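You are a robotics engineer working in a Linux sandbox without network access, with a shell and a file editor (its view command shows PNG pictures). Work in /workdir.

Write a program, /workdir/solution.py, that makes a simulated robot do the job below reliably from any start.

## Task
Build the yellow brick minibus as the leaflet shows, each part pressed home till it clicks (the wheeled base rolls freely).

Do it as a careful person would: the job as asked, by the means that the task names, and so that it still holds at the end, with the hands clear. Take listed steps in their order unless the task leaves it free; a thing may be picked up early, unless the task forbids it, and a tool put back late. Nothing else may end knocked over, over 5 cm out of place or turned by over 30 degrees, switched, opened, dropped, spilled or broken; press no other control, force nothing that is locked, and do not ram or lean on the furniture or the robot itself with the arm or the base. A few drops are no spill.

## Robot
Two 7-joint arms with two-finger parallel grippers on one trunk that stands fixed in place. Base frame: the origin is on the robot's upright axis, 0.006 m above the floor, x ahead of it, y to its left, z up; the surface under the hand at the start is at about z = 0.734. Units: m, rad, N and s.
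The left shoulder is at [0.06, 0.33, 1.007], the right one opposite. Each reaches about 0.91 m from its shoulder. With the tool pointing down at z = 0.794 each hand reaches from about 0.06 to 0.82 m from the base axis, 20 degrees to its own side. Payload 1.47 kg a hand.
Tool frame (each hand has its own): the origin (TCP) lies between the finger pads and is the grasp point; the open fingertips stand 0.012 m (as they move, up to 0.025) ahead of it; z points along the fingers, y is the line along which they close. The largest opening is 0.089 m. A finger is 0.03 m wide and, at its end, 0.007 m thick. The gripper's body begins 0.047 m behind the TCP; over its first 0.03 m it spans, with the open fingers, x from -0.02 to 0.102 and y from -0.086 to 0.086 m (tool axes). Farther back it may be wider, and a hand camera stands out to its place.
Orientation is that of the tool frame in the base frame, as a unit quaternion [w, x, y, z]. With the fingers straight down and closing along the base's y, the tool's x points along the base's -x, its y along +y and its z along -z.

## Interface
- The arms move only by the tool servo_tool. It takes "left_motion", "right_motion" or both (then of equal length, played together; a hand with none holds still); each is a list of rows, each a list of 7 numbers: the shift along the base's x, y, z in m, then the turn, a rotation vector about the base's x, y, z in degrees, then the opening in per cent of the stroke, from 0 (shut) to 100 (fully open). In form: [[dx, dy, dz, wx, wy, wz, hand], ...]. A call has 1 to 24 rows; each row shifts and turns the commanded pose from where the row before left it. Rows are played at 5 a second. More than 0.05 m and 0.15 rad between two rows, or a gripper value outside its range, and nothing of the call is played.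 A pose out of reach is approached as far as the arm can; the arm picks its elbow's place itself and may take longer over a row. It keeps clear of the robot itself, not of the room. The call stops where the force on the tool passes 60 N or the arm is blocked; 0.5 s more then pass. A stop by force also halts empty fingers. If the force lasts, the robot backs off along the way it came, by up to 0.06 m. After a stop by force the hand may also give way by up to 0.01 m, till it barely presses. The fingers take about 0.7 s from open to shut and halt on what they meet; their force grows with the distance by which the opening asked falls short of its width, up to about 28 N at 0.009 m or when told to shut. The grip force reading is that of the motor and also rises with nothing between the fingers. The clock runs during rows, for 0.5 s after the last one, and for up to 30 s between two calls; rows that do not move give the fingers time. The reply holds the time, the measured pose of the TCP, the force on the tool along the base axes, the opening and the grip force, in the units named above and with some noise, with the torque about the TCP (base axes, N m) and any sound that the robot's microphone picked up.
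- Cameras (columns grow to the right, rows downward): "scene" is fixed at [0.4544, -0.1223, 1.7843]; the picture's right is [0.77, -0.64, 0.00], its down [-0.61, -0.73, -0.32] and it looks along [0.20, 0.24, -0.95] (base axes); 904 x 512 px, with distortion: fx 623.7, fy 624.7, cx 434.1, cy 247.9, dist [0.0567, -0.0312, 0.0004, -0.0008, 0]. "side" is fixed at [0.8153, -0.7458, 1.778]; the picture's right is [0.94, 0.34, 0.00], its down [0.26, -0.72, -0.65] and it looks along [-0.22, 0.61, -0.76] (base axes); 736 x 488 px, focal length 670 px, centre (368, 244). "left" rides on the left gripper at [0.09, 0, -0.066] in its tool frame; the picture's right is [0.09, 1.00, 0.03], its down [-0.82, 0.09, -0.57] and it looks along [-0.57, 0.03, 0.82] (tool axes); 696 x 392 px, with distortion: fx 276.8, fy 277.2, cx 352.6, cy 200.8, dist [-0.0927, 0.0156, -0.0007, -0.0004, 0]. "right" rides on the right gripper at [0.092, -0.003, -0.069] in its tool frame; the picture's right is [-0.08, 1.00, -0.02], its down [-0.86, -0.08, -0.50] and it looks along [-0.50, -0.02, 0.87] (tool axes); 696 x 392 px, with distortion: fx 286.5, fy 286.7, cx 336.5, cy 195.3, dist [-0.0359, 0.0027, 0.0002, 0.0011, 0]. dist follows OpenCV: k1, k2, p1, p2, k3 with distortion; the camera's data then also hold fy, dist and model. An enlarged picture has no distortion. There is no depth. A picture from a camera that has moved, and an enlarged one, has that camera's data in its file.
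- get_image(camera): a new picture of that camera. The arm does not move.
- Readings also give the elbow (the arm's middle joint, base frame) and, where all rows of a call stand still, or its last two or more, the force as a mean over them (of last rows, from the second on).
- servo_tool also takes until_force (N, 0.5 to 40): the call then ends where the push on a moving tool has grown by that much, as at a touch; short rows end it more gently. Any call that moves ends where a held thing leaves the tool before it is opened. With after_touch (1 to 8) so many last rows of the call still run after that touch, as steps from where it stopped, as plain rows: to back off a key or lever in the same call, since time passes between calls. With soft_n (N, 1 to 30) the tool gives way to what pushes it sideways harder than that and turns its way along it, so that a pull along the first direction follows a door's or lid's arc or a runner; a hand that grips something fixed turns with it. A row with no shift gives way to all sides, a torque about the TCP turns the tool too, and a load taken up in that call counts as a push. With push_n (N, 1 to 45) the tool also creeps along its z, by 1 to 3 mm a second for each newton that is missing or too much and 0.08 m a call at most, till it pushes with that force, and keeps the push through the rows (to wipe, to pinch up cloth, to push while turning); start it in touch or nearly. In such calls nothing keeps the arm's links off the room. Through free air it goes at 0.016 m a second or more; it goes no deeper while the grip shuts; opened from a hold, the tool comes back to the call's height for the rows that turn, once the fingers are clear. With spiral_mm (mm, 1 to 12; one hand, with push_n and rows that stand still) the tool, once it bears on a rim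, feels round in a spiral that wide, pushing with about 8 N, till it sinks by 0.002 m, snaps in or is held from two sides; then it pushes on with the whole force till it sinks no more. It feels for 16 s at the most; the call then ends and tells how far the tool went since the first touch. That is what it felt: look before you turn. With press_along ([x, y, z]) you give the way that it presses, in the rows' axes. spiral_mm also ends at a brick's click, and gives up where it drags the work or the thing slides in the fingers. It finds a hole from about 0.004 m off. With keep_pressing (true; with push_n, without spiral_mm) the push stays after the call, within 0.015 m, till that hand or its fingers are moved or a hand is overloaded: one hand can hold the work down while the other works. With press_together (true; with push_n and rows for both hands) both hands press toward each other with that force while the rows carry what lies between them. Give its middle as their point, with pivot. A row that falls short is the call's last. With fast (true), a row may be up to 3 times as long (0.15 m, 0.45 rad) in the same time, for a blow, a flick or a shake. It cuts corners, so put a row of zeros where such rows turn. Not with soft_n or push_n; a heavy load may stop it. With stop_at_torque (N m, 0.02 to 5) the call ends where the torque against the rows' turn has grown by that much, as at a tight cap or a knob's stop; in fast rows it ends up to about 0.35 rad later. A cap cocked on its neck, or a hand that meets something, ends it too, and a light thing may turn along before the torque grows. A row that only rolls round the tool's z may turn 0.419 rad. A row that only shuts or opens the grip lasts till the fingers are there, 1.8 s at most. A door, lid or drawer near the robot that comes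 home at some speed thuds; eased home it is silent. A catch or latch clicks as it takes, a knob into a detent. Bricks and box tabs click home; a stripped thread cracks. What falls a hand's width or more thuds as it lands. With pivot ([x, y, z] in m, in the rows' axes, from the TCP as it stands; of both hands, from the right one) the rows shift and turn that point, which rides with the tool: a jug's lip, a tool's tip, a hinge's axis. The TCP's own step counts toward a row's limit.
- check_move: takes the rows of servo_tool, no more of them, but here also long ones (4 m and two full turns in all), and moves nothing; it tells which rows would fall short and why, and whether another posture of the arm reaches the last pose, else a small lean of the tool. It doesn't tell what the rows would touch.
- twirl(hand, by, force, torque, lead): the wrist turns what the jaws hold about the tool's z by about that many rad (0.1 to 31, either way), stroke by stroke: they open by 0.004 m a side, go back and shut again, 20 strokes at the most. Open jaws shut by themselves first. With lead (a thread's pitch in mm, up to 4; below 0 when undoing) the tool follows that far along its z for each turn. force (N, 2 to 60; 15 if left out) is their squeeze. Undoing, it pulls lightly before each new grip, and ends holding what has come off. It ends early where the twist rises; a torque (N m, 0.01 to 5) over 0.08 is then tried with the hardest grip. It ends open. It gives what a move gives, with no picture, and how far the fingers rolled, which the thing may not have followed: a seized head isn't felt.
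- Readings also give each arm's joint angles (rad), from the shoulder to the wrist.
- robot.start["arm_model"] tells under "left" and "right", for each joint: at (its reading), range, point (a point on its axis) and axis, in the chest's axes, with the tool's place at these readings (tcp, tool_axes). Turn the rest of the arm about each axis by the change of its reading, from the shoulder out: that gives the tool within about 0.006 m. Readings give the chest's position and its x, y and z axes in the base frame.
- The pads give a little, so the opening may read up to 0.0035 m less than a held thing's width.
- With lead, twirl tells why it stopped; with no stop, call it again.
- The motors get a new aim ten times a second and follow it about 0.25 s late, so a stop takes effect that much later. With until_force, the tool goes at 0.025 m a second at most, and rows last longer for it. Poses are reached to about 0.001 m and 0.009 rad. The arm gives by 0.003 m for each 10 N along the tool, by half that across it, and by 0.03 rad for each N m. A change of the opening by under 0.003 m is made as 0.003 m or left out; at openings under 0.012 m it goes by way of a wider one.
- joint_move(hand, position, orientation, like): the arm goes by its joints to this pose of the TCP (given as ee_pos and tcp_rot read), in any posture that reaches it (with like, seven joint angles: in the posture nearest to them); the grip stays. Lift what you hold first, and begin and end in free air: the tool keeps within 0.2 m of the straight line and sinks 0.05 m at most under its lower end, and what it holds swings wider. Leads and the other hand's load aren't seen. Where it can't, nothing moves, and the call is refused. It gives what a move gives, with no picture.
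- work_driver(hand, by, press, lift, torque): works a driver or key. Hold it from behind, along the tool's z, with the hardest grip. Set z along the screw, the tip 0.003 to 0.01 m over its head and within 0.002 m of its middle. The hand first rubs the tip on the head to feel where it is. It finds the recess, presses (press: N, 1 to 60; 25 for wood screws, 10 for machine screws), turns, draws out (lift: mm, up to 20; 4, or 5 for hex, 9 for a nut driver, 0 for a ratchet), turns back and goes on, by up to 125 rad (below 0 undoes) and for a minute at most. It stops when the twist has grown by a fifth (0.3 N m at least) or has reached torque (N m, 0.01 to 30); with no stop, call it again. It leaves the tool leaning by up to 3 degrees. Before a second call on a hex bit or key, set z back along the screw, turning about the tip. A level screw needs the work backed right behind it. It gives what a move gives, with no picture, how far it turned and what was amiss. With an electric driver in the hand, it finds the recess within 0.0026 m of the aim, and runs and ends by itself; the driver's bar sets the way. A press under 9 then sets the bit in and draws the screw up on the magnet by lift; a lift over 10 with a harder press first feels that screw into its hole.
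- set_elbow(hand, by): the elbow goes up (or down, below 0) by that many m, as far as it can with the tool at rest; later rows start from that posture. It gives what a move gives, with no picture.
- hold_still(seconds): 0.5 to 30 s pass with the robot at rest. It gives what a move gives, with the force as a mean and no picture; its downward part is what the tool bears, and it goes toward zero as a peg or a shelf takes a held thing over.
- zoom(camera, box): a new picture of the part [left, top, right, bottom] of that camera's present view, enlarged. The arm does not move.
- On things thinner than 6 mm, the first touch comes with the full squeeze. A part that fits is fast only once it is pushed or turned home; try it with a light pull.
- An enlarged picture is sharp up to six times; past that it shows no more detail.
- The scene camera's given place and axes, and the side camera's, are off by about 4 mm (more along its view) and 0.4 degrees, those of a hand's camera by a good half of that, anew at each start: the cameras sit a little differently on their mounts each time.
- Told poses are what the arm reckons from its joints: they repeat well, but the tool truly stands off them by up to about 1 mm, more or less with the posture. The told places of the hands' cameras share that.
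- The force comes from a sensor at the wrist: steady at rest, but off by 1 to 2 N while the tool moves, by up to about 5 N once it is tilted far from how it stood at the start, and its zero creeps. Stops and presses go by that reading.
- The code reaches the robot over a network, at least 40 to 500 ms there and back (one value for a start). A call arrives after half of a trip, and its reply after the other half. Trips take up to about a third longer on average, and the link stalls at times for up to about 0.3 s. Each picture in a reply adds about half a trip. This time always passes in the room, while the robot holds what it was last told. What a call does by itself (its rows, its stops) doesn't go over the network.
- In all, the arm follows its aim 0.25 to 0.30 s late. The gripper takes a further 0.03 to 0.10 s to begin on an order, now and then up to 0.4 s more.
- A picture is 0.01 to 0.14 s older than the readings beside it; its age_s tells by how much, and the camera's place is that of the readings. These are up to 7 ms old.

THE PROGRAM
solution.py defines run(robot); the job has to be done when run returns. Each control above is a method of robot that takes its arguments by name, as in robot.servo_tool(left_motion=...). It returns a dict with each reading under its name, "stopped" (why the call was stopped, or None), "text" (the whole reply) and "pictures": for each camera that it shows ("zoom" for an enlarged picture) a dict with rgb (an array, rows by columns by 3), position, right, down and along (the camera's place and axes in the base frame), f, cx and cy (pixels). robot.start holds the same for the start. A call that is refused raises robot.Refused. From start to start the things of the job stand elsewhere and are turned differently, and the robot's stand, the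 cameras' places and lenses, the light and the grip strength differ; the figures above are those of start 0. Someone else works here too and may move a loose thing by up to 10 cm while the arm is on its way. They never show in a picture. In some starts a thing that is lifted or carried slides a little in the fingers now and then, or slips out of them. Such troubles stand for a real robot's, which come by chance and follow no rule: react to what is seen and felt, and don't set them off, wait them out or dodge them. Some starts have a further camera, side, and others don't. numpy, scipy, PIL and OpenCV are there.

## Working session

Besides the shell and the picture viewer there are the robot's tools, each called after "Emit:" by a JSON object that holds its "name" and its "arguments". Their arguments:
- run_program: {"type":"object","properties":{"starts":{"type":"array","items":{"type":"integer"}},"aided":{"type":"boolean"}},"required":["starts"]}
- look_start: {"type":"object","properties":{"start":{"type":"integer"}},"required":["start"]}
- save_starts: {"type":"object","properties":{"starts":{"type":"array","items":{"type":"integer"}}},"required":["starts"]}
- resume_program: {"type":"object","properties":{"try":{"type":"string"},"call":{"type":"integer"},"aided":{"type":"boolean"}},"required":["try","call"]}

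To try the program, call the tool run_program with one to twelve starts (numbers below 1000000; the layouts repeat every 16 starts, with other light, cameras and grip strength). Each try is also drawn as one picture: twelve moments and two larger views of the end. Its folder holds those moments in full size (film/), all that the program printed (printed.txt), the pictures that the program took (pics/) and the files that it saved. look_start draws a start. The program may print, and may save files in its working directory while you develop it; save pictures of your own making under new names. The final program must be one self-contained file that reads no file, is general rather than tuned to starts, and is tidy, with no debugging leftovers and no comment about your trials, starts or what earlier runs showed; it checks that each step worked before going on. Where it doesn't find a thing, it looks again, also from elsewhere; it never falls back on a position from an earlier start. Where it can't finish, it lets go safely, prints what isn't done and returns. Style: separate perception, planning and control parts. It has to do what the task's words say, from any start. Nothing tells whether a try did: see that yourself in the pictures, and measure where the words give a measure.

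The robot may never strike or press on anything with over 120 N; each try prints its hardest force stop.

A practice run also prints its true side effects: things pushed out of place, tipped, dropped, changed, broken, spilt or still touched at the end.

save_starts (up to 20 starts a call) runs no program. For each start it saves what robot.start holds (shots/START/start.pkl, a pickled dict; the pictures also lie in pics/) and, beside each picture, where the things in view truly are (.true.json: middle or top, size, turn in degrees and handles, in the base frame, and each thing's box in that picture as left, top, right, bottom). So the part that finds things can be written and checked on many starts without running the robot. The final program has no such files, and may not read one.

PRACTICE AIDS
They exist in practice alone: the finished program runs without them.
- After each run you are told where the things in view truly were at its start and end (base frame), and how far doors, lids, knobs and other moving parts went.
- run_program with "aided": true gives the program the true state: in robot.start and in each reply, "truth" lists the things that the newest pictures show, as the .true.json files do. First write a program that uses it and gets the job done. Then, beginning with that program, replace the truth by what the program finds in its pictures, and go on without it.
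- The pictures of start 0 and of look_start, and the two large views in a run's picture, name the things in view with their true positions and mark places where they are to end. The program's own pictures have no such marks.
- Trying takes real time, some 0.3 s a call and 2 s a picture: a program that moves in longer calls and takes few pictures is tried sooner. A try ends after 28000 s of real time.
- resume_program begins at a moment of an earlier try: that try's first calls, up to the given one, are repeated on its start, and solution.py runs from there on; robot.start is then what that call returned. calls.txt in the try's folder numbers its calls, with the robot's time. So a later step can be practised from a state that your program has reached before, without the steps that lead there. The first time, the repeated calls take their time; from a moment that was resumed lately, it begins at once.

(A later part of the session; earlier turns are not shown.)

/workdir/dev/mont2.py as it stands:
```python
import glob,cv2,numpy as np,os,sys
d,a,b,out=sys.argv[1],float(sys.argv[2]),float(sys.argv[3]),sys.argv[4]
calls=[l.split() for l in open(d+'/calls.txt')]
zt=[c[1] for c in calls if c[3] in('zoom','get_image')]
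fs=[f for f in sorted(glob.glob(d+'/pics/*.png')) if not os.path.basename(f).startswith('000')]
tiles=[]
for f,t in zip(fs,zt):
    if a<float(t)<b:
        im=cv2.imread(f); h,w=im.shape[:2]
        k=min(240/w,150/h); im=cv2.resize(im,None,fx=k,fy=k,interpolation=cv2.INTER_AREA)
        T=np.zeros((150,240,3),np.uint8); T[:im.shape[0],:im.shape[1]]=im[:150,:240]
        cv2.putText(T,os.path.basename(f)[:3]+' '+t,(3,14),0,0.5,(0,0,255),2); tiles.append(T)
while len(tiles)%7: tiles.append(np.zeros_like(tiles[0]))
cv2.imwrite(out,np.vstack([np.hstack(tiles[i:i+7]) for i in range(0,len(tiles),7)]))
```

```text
truly, at the start (base frame, m): dark grey wheeled base middle [0.506, -0.044, 0.763], turned -12.0 degrees; yellow two-by-four brick middle [0.534, 0.325, 0.761], turned 49.0 degrees; yellow two-by-four brick middle [0.62, 0.37, 0.761], turned 27.0 degrees; white two-by-four brick middle [0.501, -0.217, 0.761], turned 81.0 degrees; yellow two-by-four sloped brick middle [0.635, -0.393, 0.761], turned -101.0 degrees; blue one-by-four window frame middle [0.591, -0.196, 0.77], turned -24.0 degrees; blue one-by-two window frame middle [0.557, -0.425, 0.77], turned 52.0 degrees; blue one-by-two window frame middle [0.498, 0.238, 0.77], turned 34.0 degrees; blue one-by-four window frame middle [0.574, -0.24, 0.77], turned -41.0 degrees; yellow two-by-four brick middle [0.502, -0.292, 0.761], turned -177.0 degrees; white two-by-four brick middle [0.617, 0.285, 0.761], turned 168.0 degrees; yellow two-by-four brick middle [0.624, -0.309, 0.761], turned 76.0 degrees; orange round brick middle [0.68, 0.337, 0.761], turned 101.0 degrees; toy wheel middle [0.466, 0.006, 0.759], turned to 0.0 degrees (shut 0.0, open 360.0); toy wheel middle [0.562, -0.015, 0.759], turned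 to 0.0 degrees (shut 0.0, open 360.0); toy wheel middle [0.449, -0.073, 0.759], turned to 0.0 degrees (shut 0.0, open 360.0)
truly, at the end (base frame, m): dark grey wheeled base middle [0.448, -0.023, 0.763], turned -89.0 degrees; yellow two-by-four brick middle [0.464, -0.055, 0.789], turned -89.0 degrees; yellow two-by-four brick middle [0.433, -0.055, 0.789], turned -89.0 degrees; white two-by-four brick middle [0.448, -0.039, 0.847], turned -179.0 degrees; yellow two-by-four sloped brick middle [0.447, 0.025, 0.789], turned 91.0 degrees; blue one-by-four window frame middle [0.447, 0.001, 0.818], turned 1.0 degrees; blue one-by-two window frame middle [0.472, -0.039, 0.818], turned 91.0 degrees; blue one-by-two window frame middle [0.424, -0.039, 0.818], turned 91.0 degrees; blue one-by-four window frame middle [0.449, -0.079, 0.818], turned -179.0 degrees; yellow two-by-four brick middle [0.448, -0.007, 0.846], turned -179.0 degrees; white two-by-four brick middle [0.448, -0.007, 0.789], turned 1.0 degrees; yellow two-by-four brick middle [0.449, -0.071, 0.847], turned 1.0 degrees; orange round brick middle [0.448, -0.007, 0.866], turned 91.0 degrees; left brick tray middle [0.593, -0.315, 0.753], turned -87.0 degrees; right brick tray middle [0.613, 0.263, 0.753], turned -91.0 degrees
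truly, parts that move: toy wheel turns from 0 (shut) to 360 (open) degrees: 0 at the start, 0 to 0.3 on the way, 0.3 at the end; toy wheel turns from 0 (shut) to 360 (open) degrees: 0 at the start, -0.7 to 0 on the way, -0.7 at the end; toy wheel turns from 0 (shut) to 360 (open) degrees: 0 at the start, 0 to 0 on the way, 0 at the end; toy wheel turns from 0 (shut) to 360 (open) degrees: 0 at the start, 0 to 0 on the way, 0 at the end; toy wheel turns from 0 (shut) to 360 (open) degrees: -0.6 at the start, -0.6 to -0.6 on the way, -0.6 at the end; toy wheel turns from 0 (shut) to 360 (open) degrees: -0.1 at the start, -0.1 to -0.1 on the way, -0.1 at the end; toy wheel turns from 0 (shut) to 360 (open) degrees: 0.2 at the start, 0.2 to 0.2 on the way, 0.2 at the end; toy wheel turns from 0 (shut) to 360 (open) degrees: -0.6 at the start, -0.6 to -0.6 on the way, -0.6 at the end
The right floor brick is on.
The left floor brick is on.
The white floor brick is on.
The bonnet is on.
The rear window is on.
The right side window is on.
The left side window is on.
The windscreen is on.
The rear roof brick is on.
The white roof brick is on.
The front roof brick is on.
The roof light is on.
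The minibus is built.

start 135: the program ran to its end; ended at 600 s after 409 calls; force stops 0; side effects: none; picture: runs/041_start135/film.png
truly, at the start (base frame, m): dark grey wheeled base middle [0.631, 0.064, 0.761], turned 79.0 degrees; yellow two-by-four brick middle [0.532, 0.453, 0.759], turned -111.0 degrees; yellow two-by-four brick middle [0.633, 0.272, 0.759], turned -26.0 degrees; white two-by-four brick middle [0.661, -0.145, 0.759], turned -71.0 degrees; yellow two-by-four sloped brick middle [0.519, -0.175, 0.759], turned -65.0 degrees; blue one-by-four window frame middle [0.667, 0.47, 0.769], turned 136.0 degrees; blue one-by-two window frame middle [0.592, 0.447, 0.769], turned 127.0 degrees; blue one-by-two window frame middle [0.53, -0.31, 0.769], turned 29.0 degrees; blue one-by-four window frame middle [0.59, 0.375, 0.769], turned 94.0 degrees; yellow two-by-four brick middle [0.653, 0.339, 0.759], turned 104.0 degrees; white two-by-four brick middle [0.522, 0.349, 0.759], turned 73.0 degrees; yellow two-by-four brick middle [0.637, -0.299, 0.759], turned 11.0 degrees; orange round brick middle [0.508, -0.276, 0.759], turned 98.0 degrees; toy wheel middle [0.583, 0.023, 0.757], turned to 0.0 degrees (shut 0.0, open 360.0); right brick tray middle [0.617, -0.242, 0.751], turned -78.0 degrees; left brick tray middle [0.634, 0.353, 0.751], turned -95.0 degrees
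truly, at the end (base frame, m): 
truly, parts that move: toy wheel turns from 0 (shut) to 360 (open) degrees: 0 at the start, -0.9 to 15.9 on the way, -0.9 at the end; toy wheel turns from 0 (shut) to 360 (open) degrees: 0 at the start, 0 to 0 on the way, 0 at the end; toy wheel turns from 0 (shut) to 360 (open) degrees: 0 at the start, 0 to 0 on the way, 0 at the end; toy wheel turns from 0 (shut) to 360 (open) degrees: 0 at the start, 0 to 0 on the way, 0 at the end; toy wheel turns from 0 (shut) to 360 (open) degrees: 0 at the start, 0 to 0 on the way, 0 at the end; toy wheel turns from 0 (shut) to 360 (open) degrees: 0.3 at the start, 0.3 to 0.3 on the way, 0.3 at the end; toy wheel turns from 0 (shut) to 360 (open) degrees: -1.5 at the start, -1.5 to -1.5 on the way, -1.5 at the end; toy wheel turns from 0 (shut) to 360 (open) degrees: 2.9 at the start, 2.9 to 2.9 on the way, 2.9 at the end
The right floor brick is on.
The left floor brick is on.
The white floor brick is on.
The bonnet is on.
The rear window is on.
The right side window is on.
The left side window is on.
The windscreen is on.
The rear roof brick is on.
The white roof brick is on.
The front roof brick is on.
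The roof light is on.
The minibus is built.

start 136: the program ran to its end; ended at 622 s after 371 calls; force stops 0; side effects: none; picture: runs/041_start136/film.png
truly, at the start (base frame, m): 
truly, at the end (base frame, m): dark grey wheeled base middle [0.461, 0.01, 0.754], turned 89.0 degrees; yellow two-by-four brick middle [0.478, 0.042, 0.78], turned -91.0 degrees; yellow two-by-four brick middle [0.446, 0.043, 0.78], turned 89.0 degrees; white two-by-four brick middle [0.462, 0.026, 0.837], turned 179.0 degrees; yellow two-by-four sloped brick middle [0.461, -0.038, 0.78], turned -91.0 degrees; blue one-by-four window frame middle [0.461, -0.014, 0.808], turned 179.0 degrees; blue one-by-two window frame middle [0.438, 0.027, 0.808], turned -91.0 degrees; blue one-by-two window frame middle [0.486, 0.026, 0.808], turned -91.0 degrees; blue one-by-four window frame middle [0.462, 0.066, 0.808], turned -1.0 degrees; yellow two-by-four brick middle [0.461, -0.005, 0.837], turned 179.0 degrees; white two-by-four brick middle [0.461, -0.006, 0.78], turned -1.0 degrees; yellow two-by-four brick middle [0.462, 0.059, 0.837], turned -1.0 degrees; orange round brick middle [0.461, -0.005, 0.856], turned 179.0 degrees
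truly, parts that move: toy wheel turns from 0 (shut) to 360 (open) degrees: -0 at the start, -0 to -0 on the way, -0 at the end; toy wheel turns from 0 (shut) to 360 (open) degrees: -0 at the start, -0 to -0 on the way, -0 at the end; toy wheel turns from 0 (shut) to 360 (open) degrees: -0 at the start, -0 to -0 on the way, -0 at the end; toy wheel turns from 0 (shut) to 360 (open) degrees: -0 at the start, -0 to -0 on the way, -0 at the end; toy wheel turns from 0 (shut) to 360 (open) degrees: -0.9 at the start, -0.9 to -0.9 on the way, -0.9 at the end; toy wheel turns from 0 (shut) to 360 (open) degrees: -0.9 at the start, -0.9 to -0.9 on the way, -0.9 at the end; toy wheel turns from 0 (shut) to 360 (open) degrees: -0.8 at the start, -0.8 to -0.8 on the way, -0.8 at the end; toy wheel turns from 0 (shut) to 360 (open) degrees: -0.6 at the start, -0.6 to -0.6 on the way, -0.6 at the end
The right floor brick is on.
The left floor brick is on.
The white floor brick is on.
The bonnet is on.
The rear window is on.
The right side window is on.
The left side window is on.
The windscreen is on.
The rear roof brick is on.
The white roof brick is on.
The front roof brick is on.
The roof light is on.
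The minibus is built.

start 137: the program ran to its end; ended at 699 s after 417 calls; force stops 0; side effects: none; picture: runs/041_start137/film.png
truly, at the start (base frame, m): dark grey wheeled base middle [0.606, 0.057, 0.753], turned -30.0 degrees; yellow two-by-four brick middle [0.787, -0.28, 0.751], turned -71.0 degrees; yellow two-by-four brick middle [0.693, 0.303, 0.751], turned -117.0 degrees; white two-by-four brick middle [0.595, -0.28, 0.751], turned 178.0 degrees; yellow two-by-four sloped brick middle [0.638, -0.201, 0.751], turned -148.0 degrees; blue one-by-four window frame middle [0.689, -0.182, 0.761], turned 123.0 degrees; blue one-by-two window frame middle [0.704, -0.323, 0.761], turned -65.0 degrees; blue one-by-two window frame middle [0.552, 0.195, 0.761], turned -71.0 degrees; blue one-by-four window frame middle [0.693, -0.266, 0.761], turned 178.0 degrees; yellow two-by-four brick middle [0.619, 0.425, 0.751], turned -70.0 degrees; white two-by-four brick middle [0.662, -0.413, 0.751], turned -158.0 degrees; yellow two-by-four brick middle [0.552, 0.4, 0.751], turned 27.0 degrees; orange round brick middle [0.552, 0.303, 0.751], turned -79.0 degrees; toy wheel middle [0.584, 0.116, 0.749], turned to -0.0 degrees (shut 0.0, open 360.0); crayons middle [0.534, -0.818, 0.761], turned 0.0 degrees; toy wheel middle [0.543, 0.047, 0.749], turned to -0.0 degrees (shut 0.0, open 360.0)
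truly, at the end (base frame, m): dark grey wheeled base middle [0.445, -0.003, 0.753], turned -88.0 degrees; yellow two-by-four brick middle [0.444, 0.013, 0.837], turned 2.0 degrees; yellow two-by-four brick middle [0.43, -0.036, 0.779], turned -88.0 degrees; white two-by-four brick middle [0.445, -0.019, 0.837], turned 2.0 degrees; yellow two-by-four sloped brick middle [0.443, 0.045, 0.779], turned 92.0 degrees; blue one-by-four window frame middle [0.444, 0.021, 0.808], turned -178.0 degrees; blue one-by-two window frame middle [0.469, -0.018, 0.808], turned -88.0 degrees; blue one-by-two window frame middle [0.421, -0.02, 0.808], turned -88.0 degrees; blue one-by-four window frame middle [0.447, -0.059, 0.808], turned 2.0 degrees; yellow two-by-four brick middle [0.446, -0.052, 0.837], turned -178.0 degrees; white two-by-four brick middle [0.444, 0.013, 0.779], turned -178.0 degrees; yellow two-by-four brick middle [0.462, -0.035, 0.779], turned -88.0 degrees; orange round brick middle [0.444, 0.013, 0.856], turned -88.0 degrees
truly, parts that move: toy wheel turns from 0 (shut) to 360 (open) degrees: -0 at the start, -0 to -0 on the way, -0 at the end; toy wheel turns from 0 (shut) to 360 (open) degrees: -0 at the start, -0 to -0 on the way, -0 at the end; toy wheel turns from 0 (shut) to 360 (open) degrees: -0 at the start, -0 to -0 on the way, -0 at the end; toy wheel turns from 0 (shut) to 360 (open) degrees: -0 at the start, -0 to -0 on the way, -0 at the end; toy wheel turns from 0 (shut) to 360 (open) degrees: -1.9 at the start, -1.9 to -1.9 on the way, -1.9 at the end; toy wheel turns from 0 (shut) to 360 (open) degrees: -0.2 at the start, -0.2 to -0.2 on the way, -0.2 at the end; toy wheel turns from 0 (shut) to 360 (open) degrees: -3.2 at the start, -3.2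 to -3.2 on the way, -3.2 at the end; toy wheel turns from 0 (shut) to 360 (open) degrees: -2 at the start, -2 to -2 on the way, -2 at the end
The right floor brick is on.
The left floor brick is on.
The white floor brick is on.
The bonnet is on.
The rear window is on.
The right side window is on.
The left side window is on.
The windscreen is on.
The rear roof brick is on.
The white roof brick is on.
The front roof brick is on.
The roof light is on.
The minibus is built.

start 138: the program ran to its end; ended at 921 s after 564 calls; force stops 2, the hardest at 60 N; side effects: none; picture: runs/041_start138/film.png
truly, at the start (base frame, m): dark grey wheeled base middle [0.599, 0.054, 0.757], turned 103.0 degrees; yellow two-by-four brick middle [0.518, 0.433, 0.755], turned 11.0 degrees; yellow two-by-four brick middle [0.737, -0.351, 0.755], turned 12.0 degrees; white two-by-four brick middle [0.549, -0.288, 0.755], turned 114.0 degrees; yellow two-by-four sloped brick middle [0.581, 0.448, 0.755], turned 9.0 degrees; blue one-by-four window frame middle [0.637, 0.402, 0.765], turned 92.0 degrees; blue one-by-two window frame middle [0.545, 0.371, 0.765], turned -174.0 degrees; blue one-by-two window frame middle [0.603, -0.399, 0.765], turned 59.0 degrees; blue one-by-four window frame middle [0.648, 0.249, 0.765], turned -163.0 degrees; yellow two-by-four brick middle [0.529, 0.255, 0.755], turned -122.0 degrees; white two-by-four brick middle [0.654, 0.332, 0.755], turned 178.0 degrees; yellow two-by-four brick middle [0.638, -0.261, 0.755], turned -114.0 degrees; orange round brick middle [0.586, -0.339, 0.755], turned -38.0 degrees; toy wheel middle [0.548, 0.093, 0.753], turned to -0.0 degrees (shut 0.0, open 360.0); toy wheel middle [0.626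, 0.111, 0.753], turned to -0.0 degrees (shut 0.0, open 360.0); left brick tray middle [0.624, 0.338, 0.747], turned -89.0 degrees
truly, at the end (base frame, m): dark grey wheeled base middle [0.457, -0.016, 0.757], turned 88.0 degrees; yellow two-by-four brick middle [0.456, -0.032, 0.841], turned 178.0 degrees; yellow two-by-four brick middle [0.474, 0.015, 0.783], turned 88.0 degrees; white two-by-four brick middle [0.457, 0.0, 0.841], turned 178.0 degrees; yellow two-by-four sloped brick middle [0.455, -0.064, 0.783], turned -92.0 degrees; blue one-by-four window frame middle [0.458, 0.04, 0.812], turned 178.0 degrees; blue one-by-two window frame middle [0.433, 0.0, 0.812], turned -92.0 degrees; blue one-by-two window frame middle [0.481, -0.001, 0.812], turned 88.0 degrees; blue one-by-four window frame middle [0.456, -0.04, 0.812], turned 178.0 degrees; yellow two-by-four brick middle [0.458, 0.032, 0.841], turned -2.0 degrees; white two-by-four brick middle [0.456, -0.032, 0.783], turned -2.0 degrees; yellow two-by-four brick middle [0.442, 0.016, 0.783], turned -92.0 degrees; orange round brick middle [0.456, -0.032, 0.86], turned -2.0 degrees; left brick tray middle [0.624, 0.338, 0.747], turned -89.0 degrees
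truly, parts that move: toy wheel turns from 0 (shut) to 360 (open) degrees: -0 at the start, -0 to -0 on the way, -0 at the end; toy wheel turns from 0 (shut) to 360 (open) degrees: -0 at the start, -0 to -0 on the way, -0 at the end; toy wheel turns from 0 (shut) to 360 (open) degrees: -0 at the start, -7 to 9.9 on the way, -3.1 at the end; toy wheel turns from 0 (shut) to 360 (open) degrees: -0 at the start, -0 to -0 on the way, -0 at the end; toy wheel turns from 0 (shut) to 360 (open) degrees: -0 at the start, -0 to -0 on the way, -0 at the end; toy wheel turns from 0 (shut) to 360 (open) degrees: -0.7 at the start, -0.7 to -0.7 on the way, -0.7 at the end; toy wheel turns from 0 (shut) to 360 (open) degrees: 4.4 at the start, 4.4 to 4.4 on the way, 4.4 at the end; toy wheel turns from 0 (shut) to 360 (open) degrees: -2.4 at the start, -2.4 to -2.4 on the way, -2.4 at the end
Setback: the wheeled base slipped out of the fingers.
The right floor brick is on.
The left floor brick is on.
The white floor brick is on.
The bonnet is on.
The rear window is on.
The right side window is on.
The left side window is on.
The windscreen is on.
The rear roof brick is on.
The white roof brick is on.
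The front roof brick is on.
The roof light is on.
The minibus is built.

start 139: the program ran to its end; ended at 726 s after 426 calls; force stops 0; side effects: none; picture: runs/041_start139/film.png
truly, at the start (base frame, m): dark grey wheeled base middle [0.671, 0.045, 0.75], turned 69.0 degrees; yellow two-by-four brick middle [0.709, 0.319, 0.748], turned -49.0 degrees; yellow two-by-four brick middle [0.605, 0.422, 0.748], turned -138.0 degrees; white two-by-four brick middle [0.525, -0.106, 0.748], turned -101.0 degrees; yellow two-by-four sloped brick middle [0.699, -0.155, 0.748], turned -35.0 degrees; blue one-by-four window frame middle [0.693, 0.505, 0.753], turned -7.0 degrees; blue one-by-two window frame middle [0.59, -0.314, 0.757], turned 0.0 degrees; blue one-by-two window frame middle [0.579, 0.253, 0.757], turned 78.0 degrees; blue one-by-four window frame middle [0.555, -0.255, 0.757], turned 19.0 degrees; yellow two-by-four brick middle [0.607, -0.109, 0.748], turned 74.0 degrees; white two-by-four brick middle [0.682, 0.455, 0.748], turned 78.0 degrees; yellow two-by-four brick middle [0.657, -0.237, 0.748], turned 4.0 degrees; orange round brick middle [0.618, 0.358, 0.748], turned -153.0 degrees; left brick tray middle [0.628, -0.225, 0.74], turned -98.0 degrees; toy wheel middle [0.651, 0.105, 0.746], turned to -0.0 degrees (shut 0.0, open 360.0); toy wheel middle [0.616, 0.014, 0.746], turned to -0.0 degrees (shut 0.0, open 360.0)
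truly, at the end (base frame, m): dark grey wheeled base middle [0.448, 0.054, 0.75], turned 92.0 degrees; yellow two-by-four brick middle [0.464, 0.022, 0.776], turned -88.0 degrees; yellow two-by-four brick middle [0.447, 0.07, 0.833], turned 2.0 degrees; white two-by-four brick middle [0.448, 0.038, 0.833], turned 2.0 degrees; yellow two-by-four sloped brick middle [0.446, 0.102, 0.776], turned 92.0 degrees; blue one-by-four window frame middle [0.447, 0.078, 0.804], turned 2.0 degrees; blue one-by-two window frame middle [0.424, 0.037, 0.804], turned -88.0 degrees; blue one-by-two window frame middle [0.472, 0.039, 0.804], turned 92.0 degrees; blue one-by-four window frame middle [0.449, -0.002, 0.804], turned 2.0 degrees; yellow two-by-four brick middle [0.449, 0.006, 0.833], turned 1.0 degrees; white two-by-four brick middle [0.447, 0.07, 0.776], turned -178.0 degrees; yellow two-by-four brick middle [0.432, 0.021, 0.776], turned -88.0 degrees; orange round brick middle [0.447, 0.07, 0.852], turned -178.0 degrees; crayons middle [0.361, -0.74, 0.741], turned -11.0 degrees; clay middle [0.468, -0.773, 0.742], turned -92.0 degrees
truly, parts that move: toy wheel turns from 0 (shut) to 360 (open) degrees: -0 at the start, -0 to -0 on the way, -0 at the end; toy wheel turns from 0 (shut) to 360 (open) degrees: -0 at the start, -0 to -0 on the way, -0 at the end; toy wheel turns from 0 (shut) to 360 (open) degrees: -0 at the start, -5.9 to 3.1 on the way, -5.9 at the end; toy wheel turns from 0 (shut) to 360 (open) degrees: -0 at the start, -0 to -0 on the way, -0 at the end; toy wheel turns from 0 (shut) to 360 (open) degrees: -0 at the start, -0 to -0 on the way, -0 at the end; toy wheel turns from 0 (shut) to 360 (open) degrees: 2.5 at the start, 2.5 to 2.5 on the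 way, 2.5 at the end; toy wheel turns from 0 (shut) to 360 (open) degrees: -1.1 at the start, -1.1 to -1.1 on the way, -1.1 at the end; toy wheel turns from 0 (shut) to 360 (open) degrees: 1.9 at the start, 1.9 to 1.9 on the way, 1.9 at the end
The right floor brick is on.
The left floor brick is on.
The white floor brick is on.
The bonnet is on.
The rear window is on.
The right side window is on.
The left side window is on.
The windscreen is on.
The rear roof brick is on.
The white roof brick is on.
The front roof brick is on.
The roof light is on.
The minibus is built.
```

```bash
cd /workdir && cp solution.py dev/good_041.py && cmp solution.py runs/041_start139/solution.py && echo same && python3 dev/mont2.py runs/041_start138 30 110 dev/a.png && python3 dev/mont2.py runs/041_start129 255 400 dev/b.png && python3 dev/mont2.py runs/041_start135 570 700 dev/c.png && python3 -c "
import cv2,numpy as np
a,b,c=[cv2.imread(f'dev/{k}.png') for k in 'abc']
bar=np.full((8,a.shape[1],3),255,np.uint8)
cv2.imwrite('dev/m041.png',np.vstack([a[:450],bar,b[:600],bar,c[-150:]]))"; grep -n "open(\|imwrite\|pickle\|dbg" solution.py; sed -n 1,30p solution.py
```

```text
same
"""Builds the yellow brick minibus of the leaflet on its wheeled base.

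The scene camera finds the parts. The base is set down where both arms reach it, and each hand
camera is calibrated on it. Every part is then looked at closely, picked up, lined up with its
studs by the hand camera, pressed home and checked.
"""
import copy
import itertools
from contextlib import contextmanager
from dataclasses import dataclass, field
from functools import cached_property, lru_cache, partial

import cv2
import numpy as np
from scipy.optimize import least_squares
from scipy.spatial.transform import Rotation

# ======================================================================================
# Geometry
# ======================================================================================

MM = 0.001
DEG = np.pi / 180
X, Y, Z = np.eye(3)


def turn(vector):
    """The rotation matrix of a rotation vector."""
    return Rotation.from_rotvec(vector).as_matrix()
```

View /workdir/dev/m041.png

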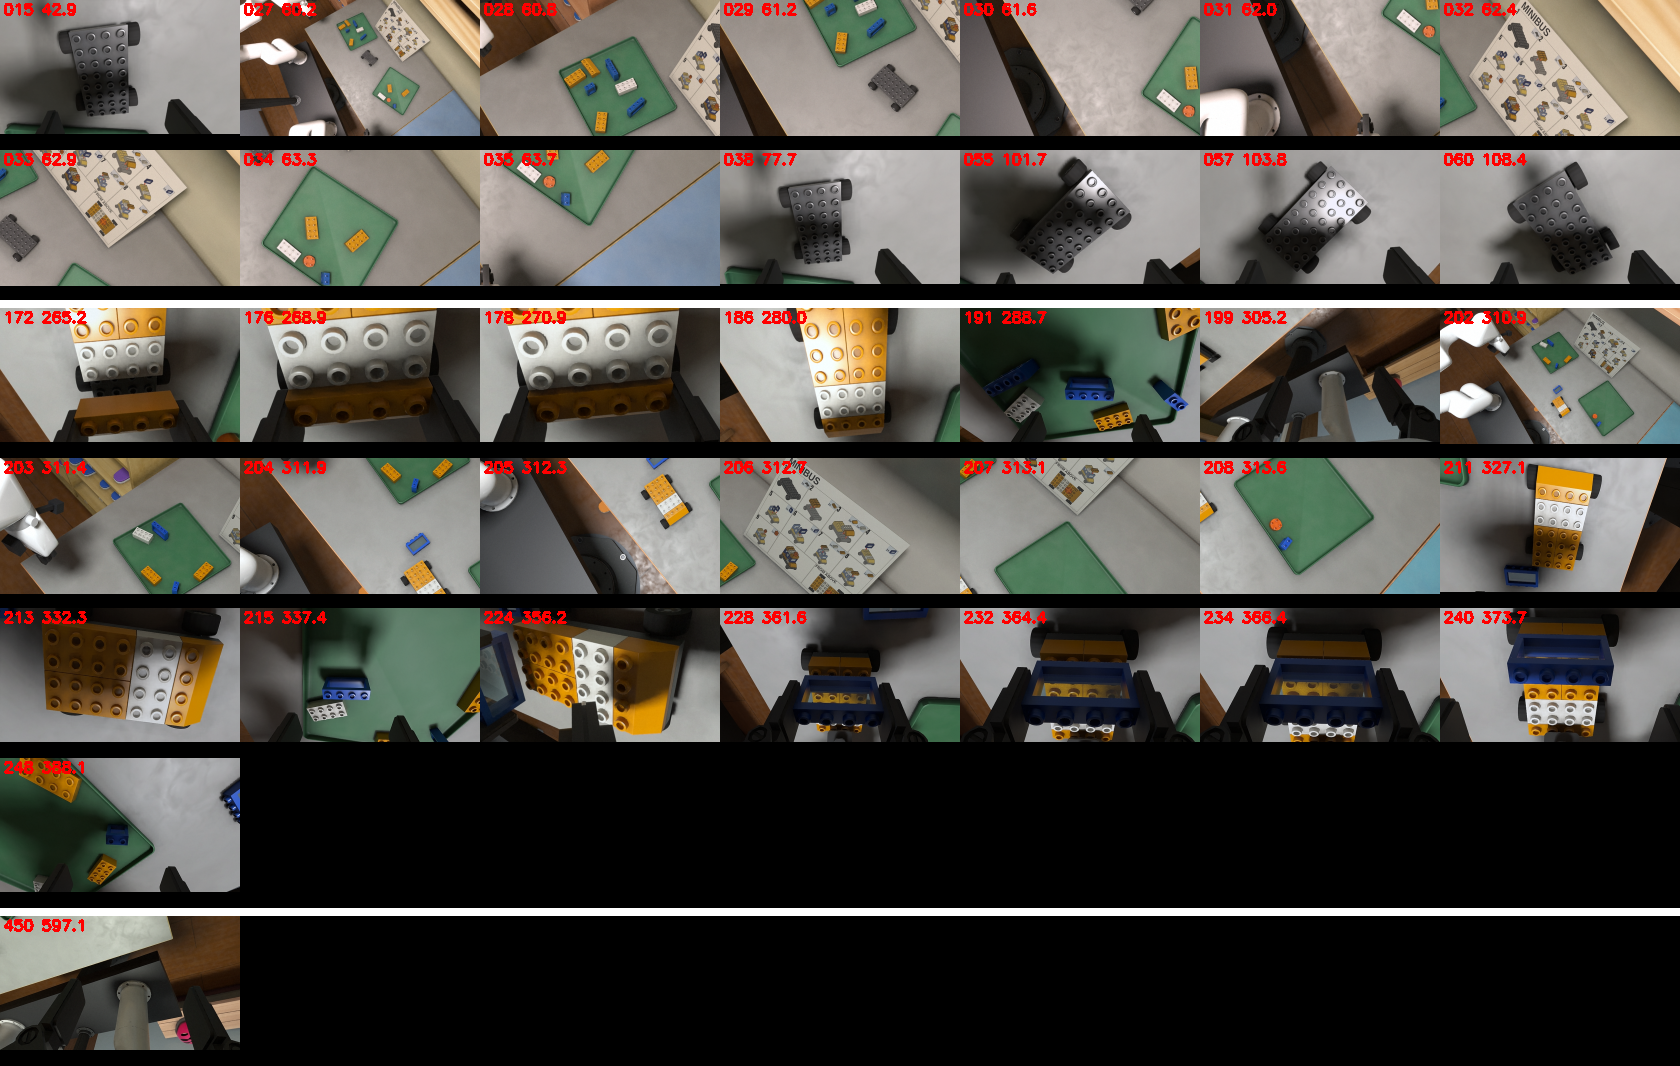

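```bash
cd /workdir && python3 -c "
import cv2,numpy as np,glob
fs=sorted(glob.glob('runs/041_start135/pics/*zoom.png'))[-4:-1]+sorted(glob.glob('runs/041_start135/film/*.png'))[-1:]
ims=[cv2.imread(f) for f in fs]
ims=[cv2.resize(i,(640,360)) for i in ims]
cv2.imwrite('dev/e135.png',np.vstack([np.hstack(ims[:2]),np.hstack(ims[2:])]))"
```

```text
(no output)
```

View /workdir/dev/e135.png

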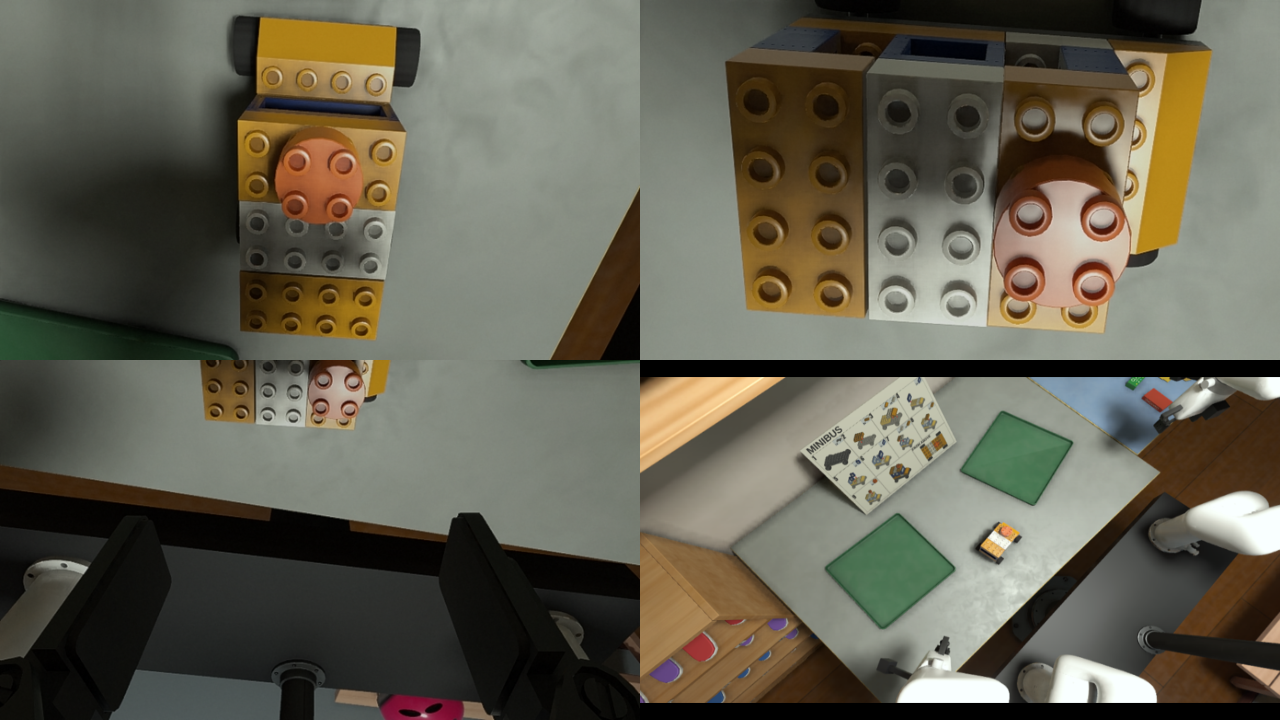

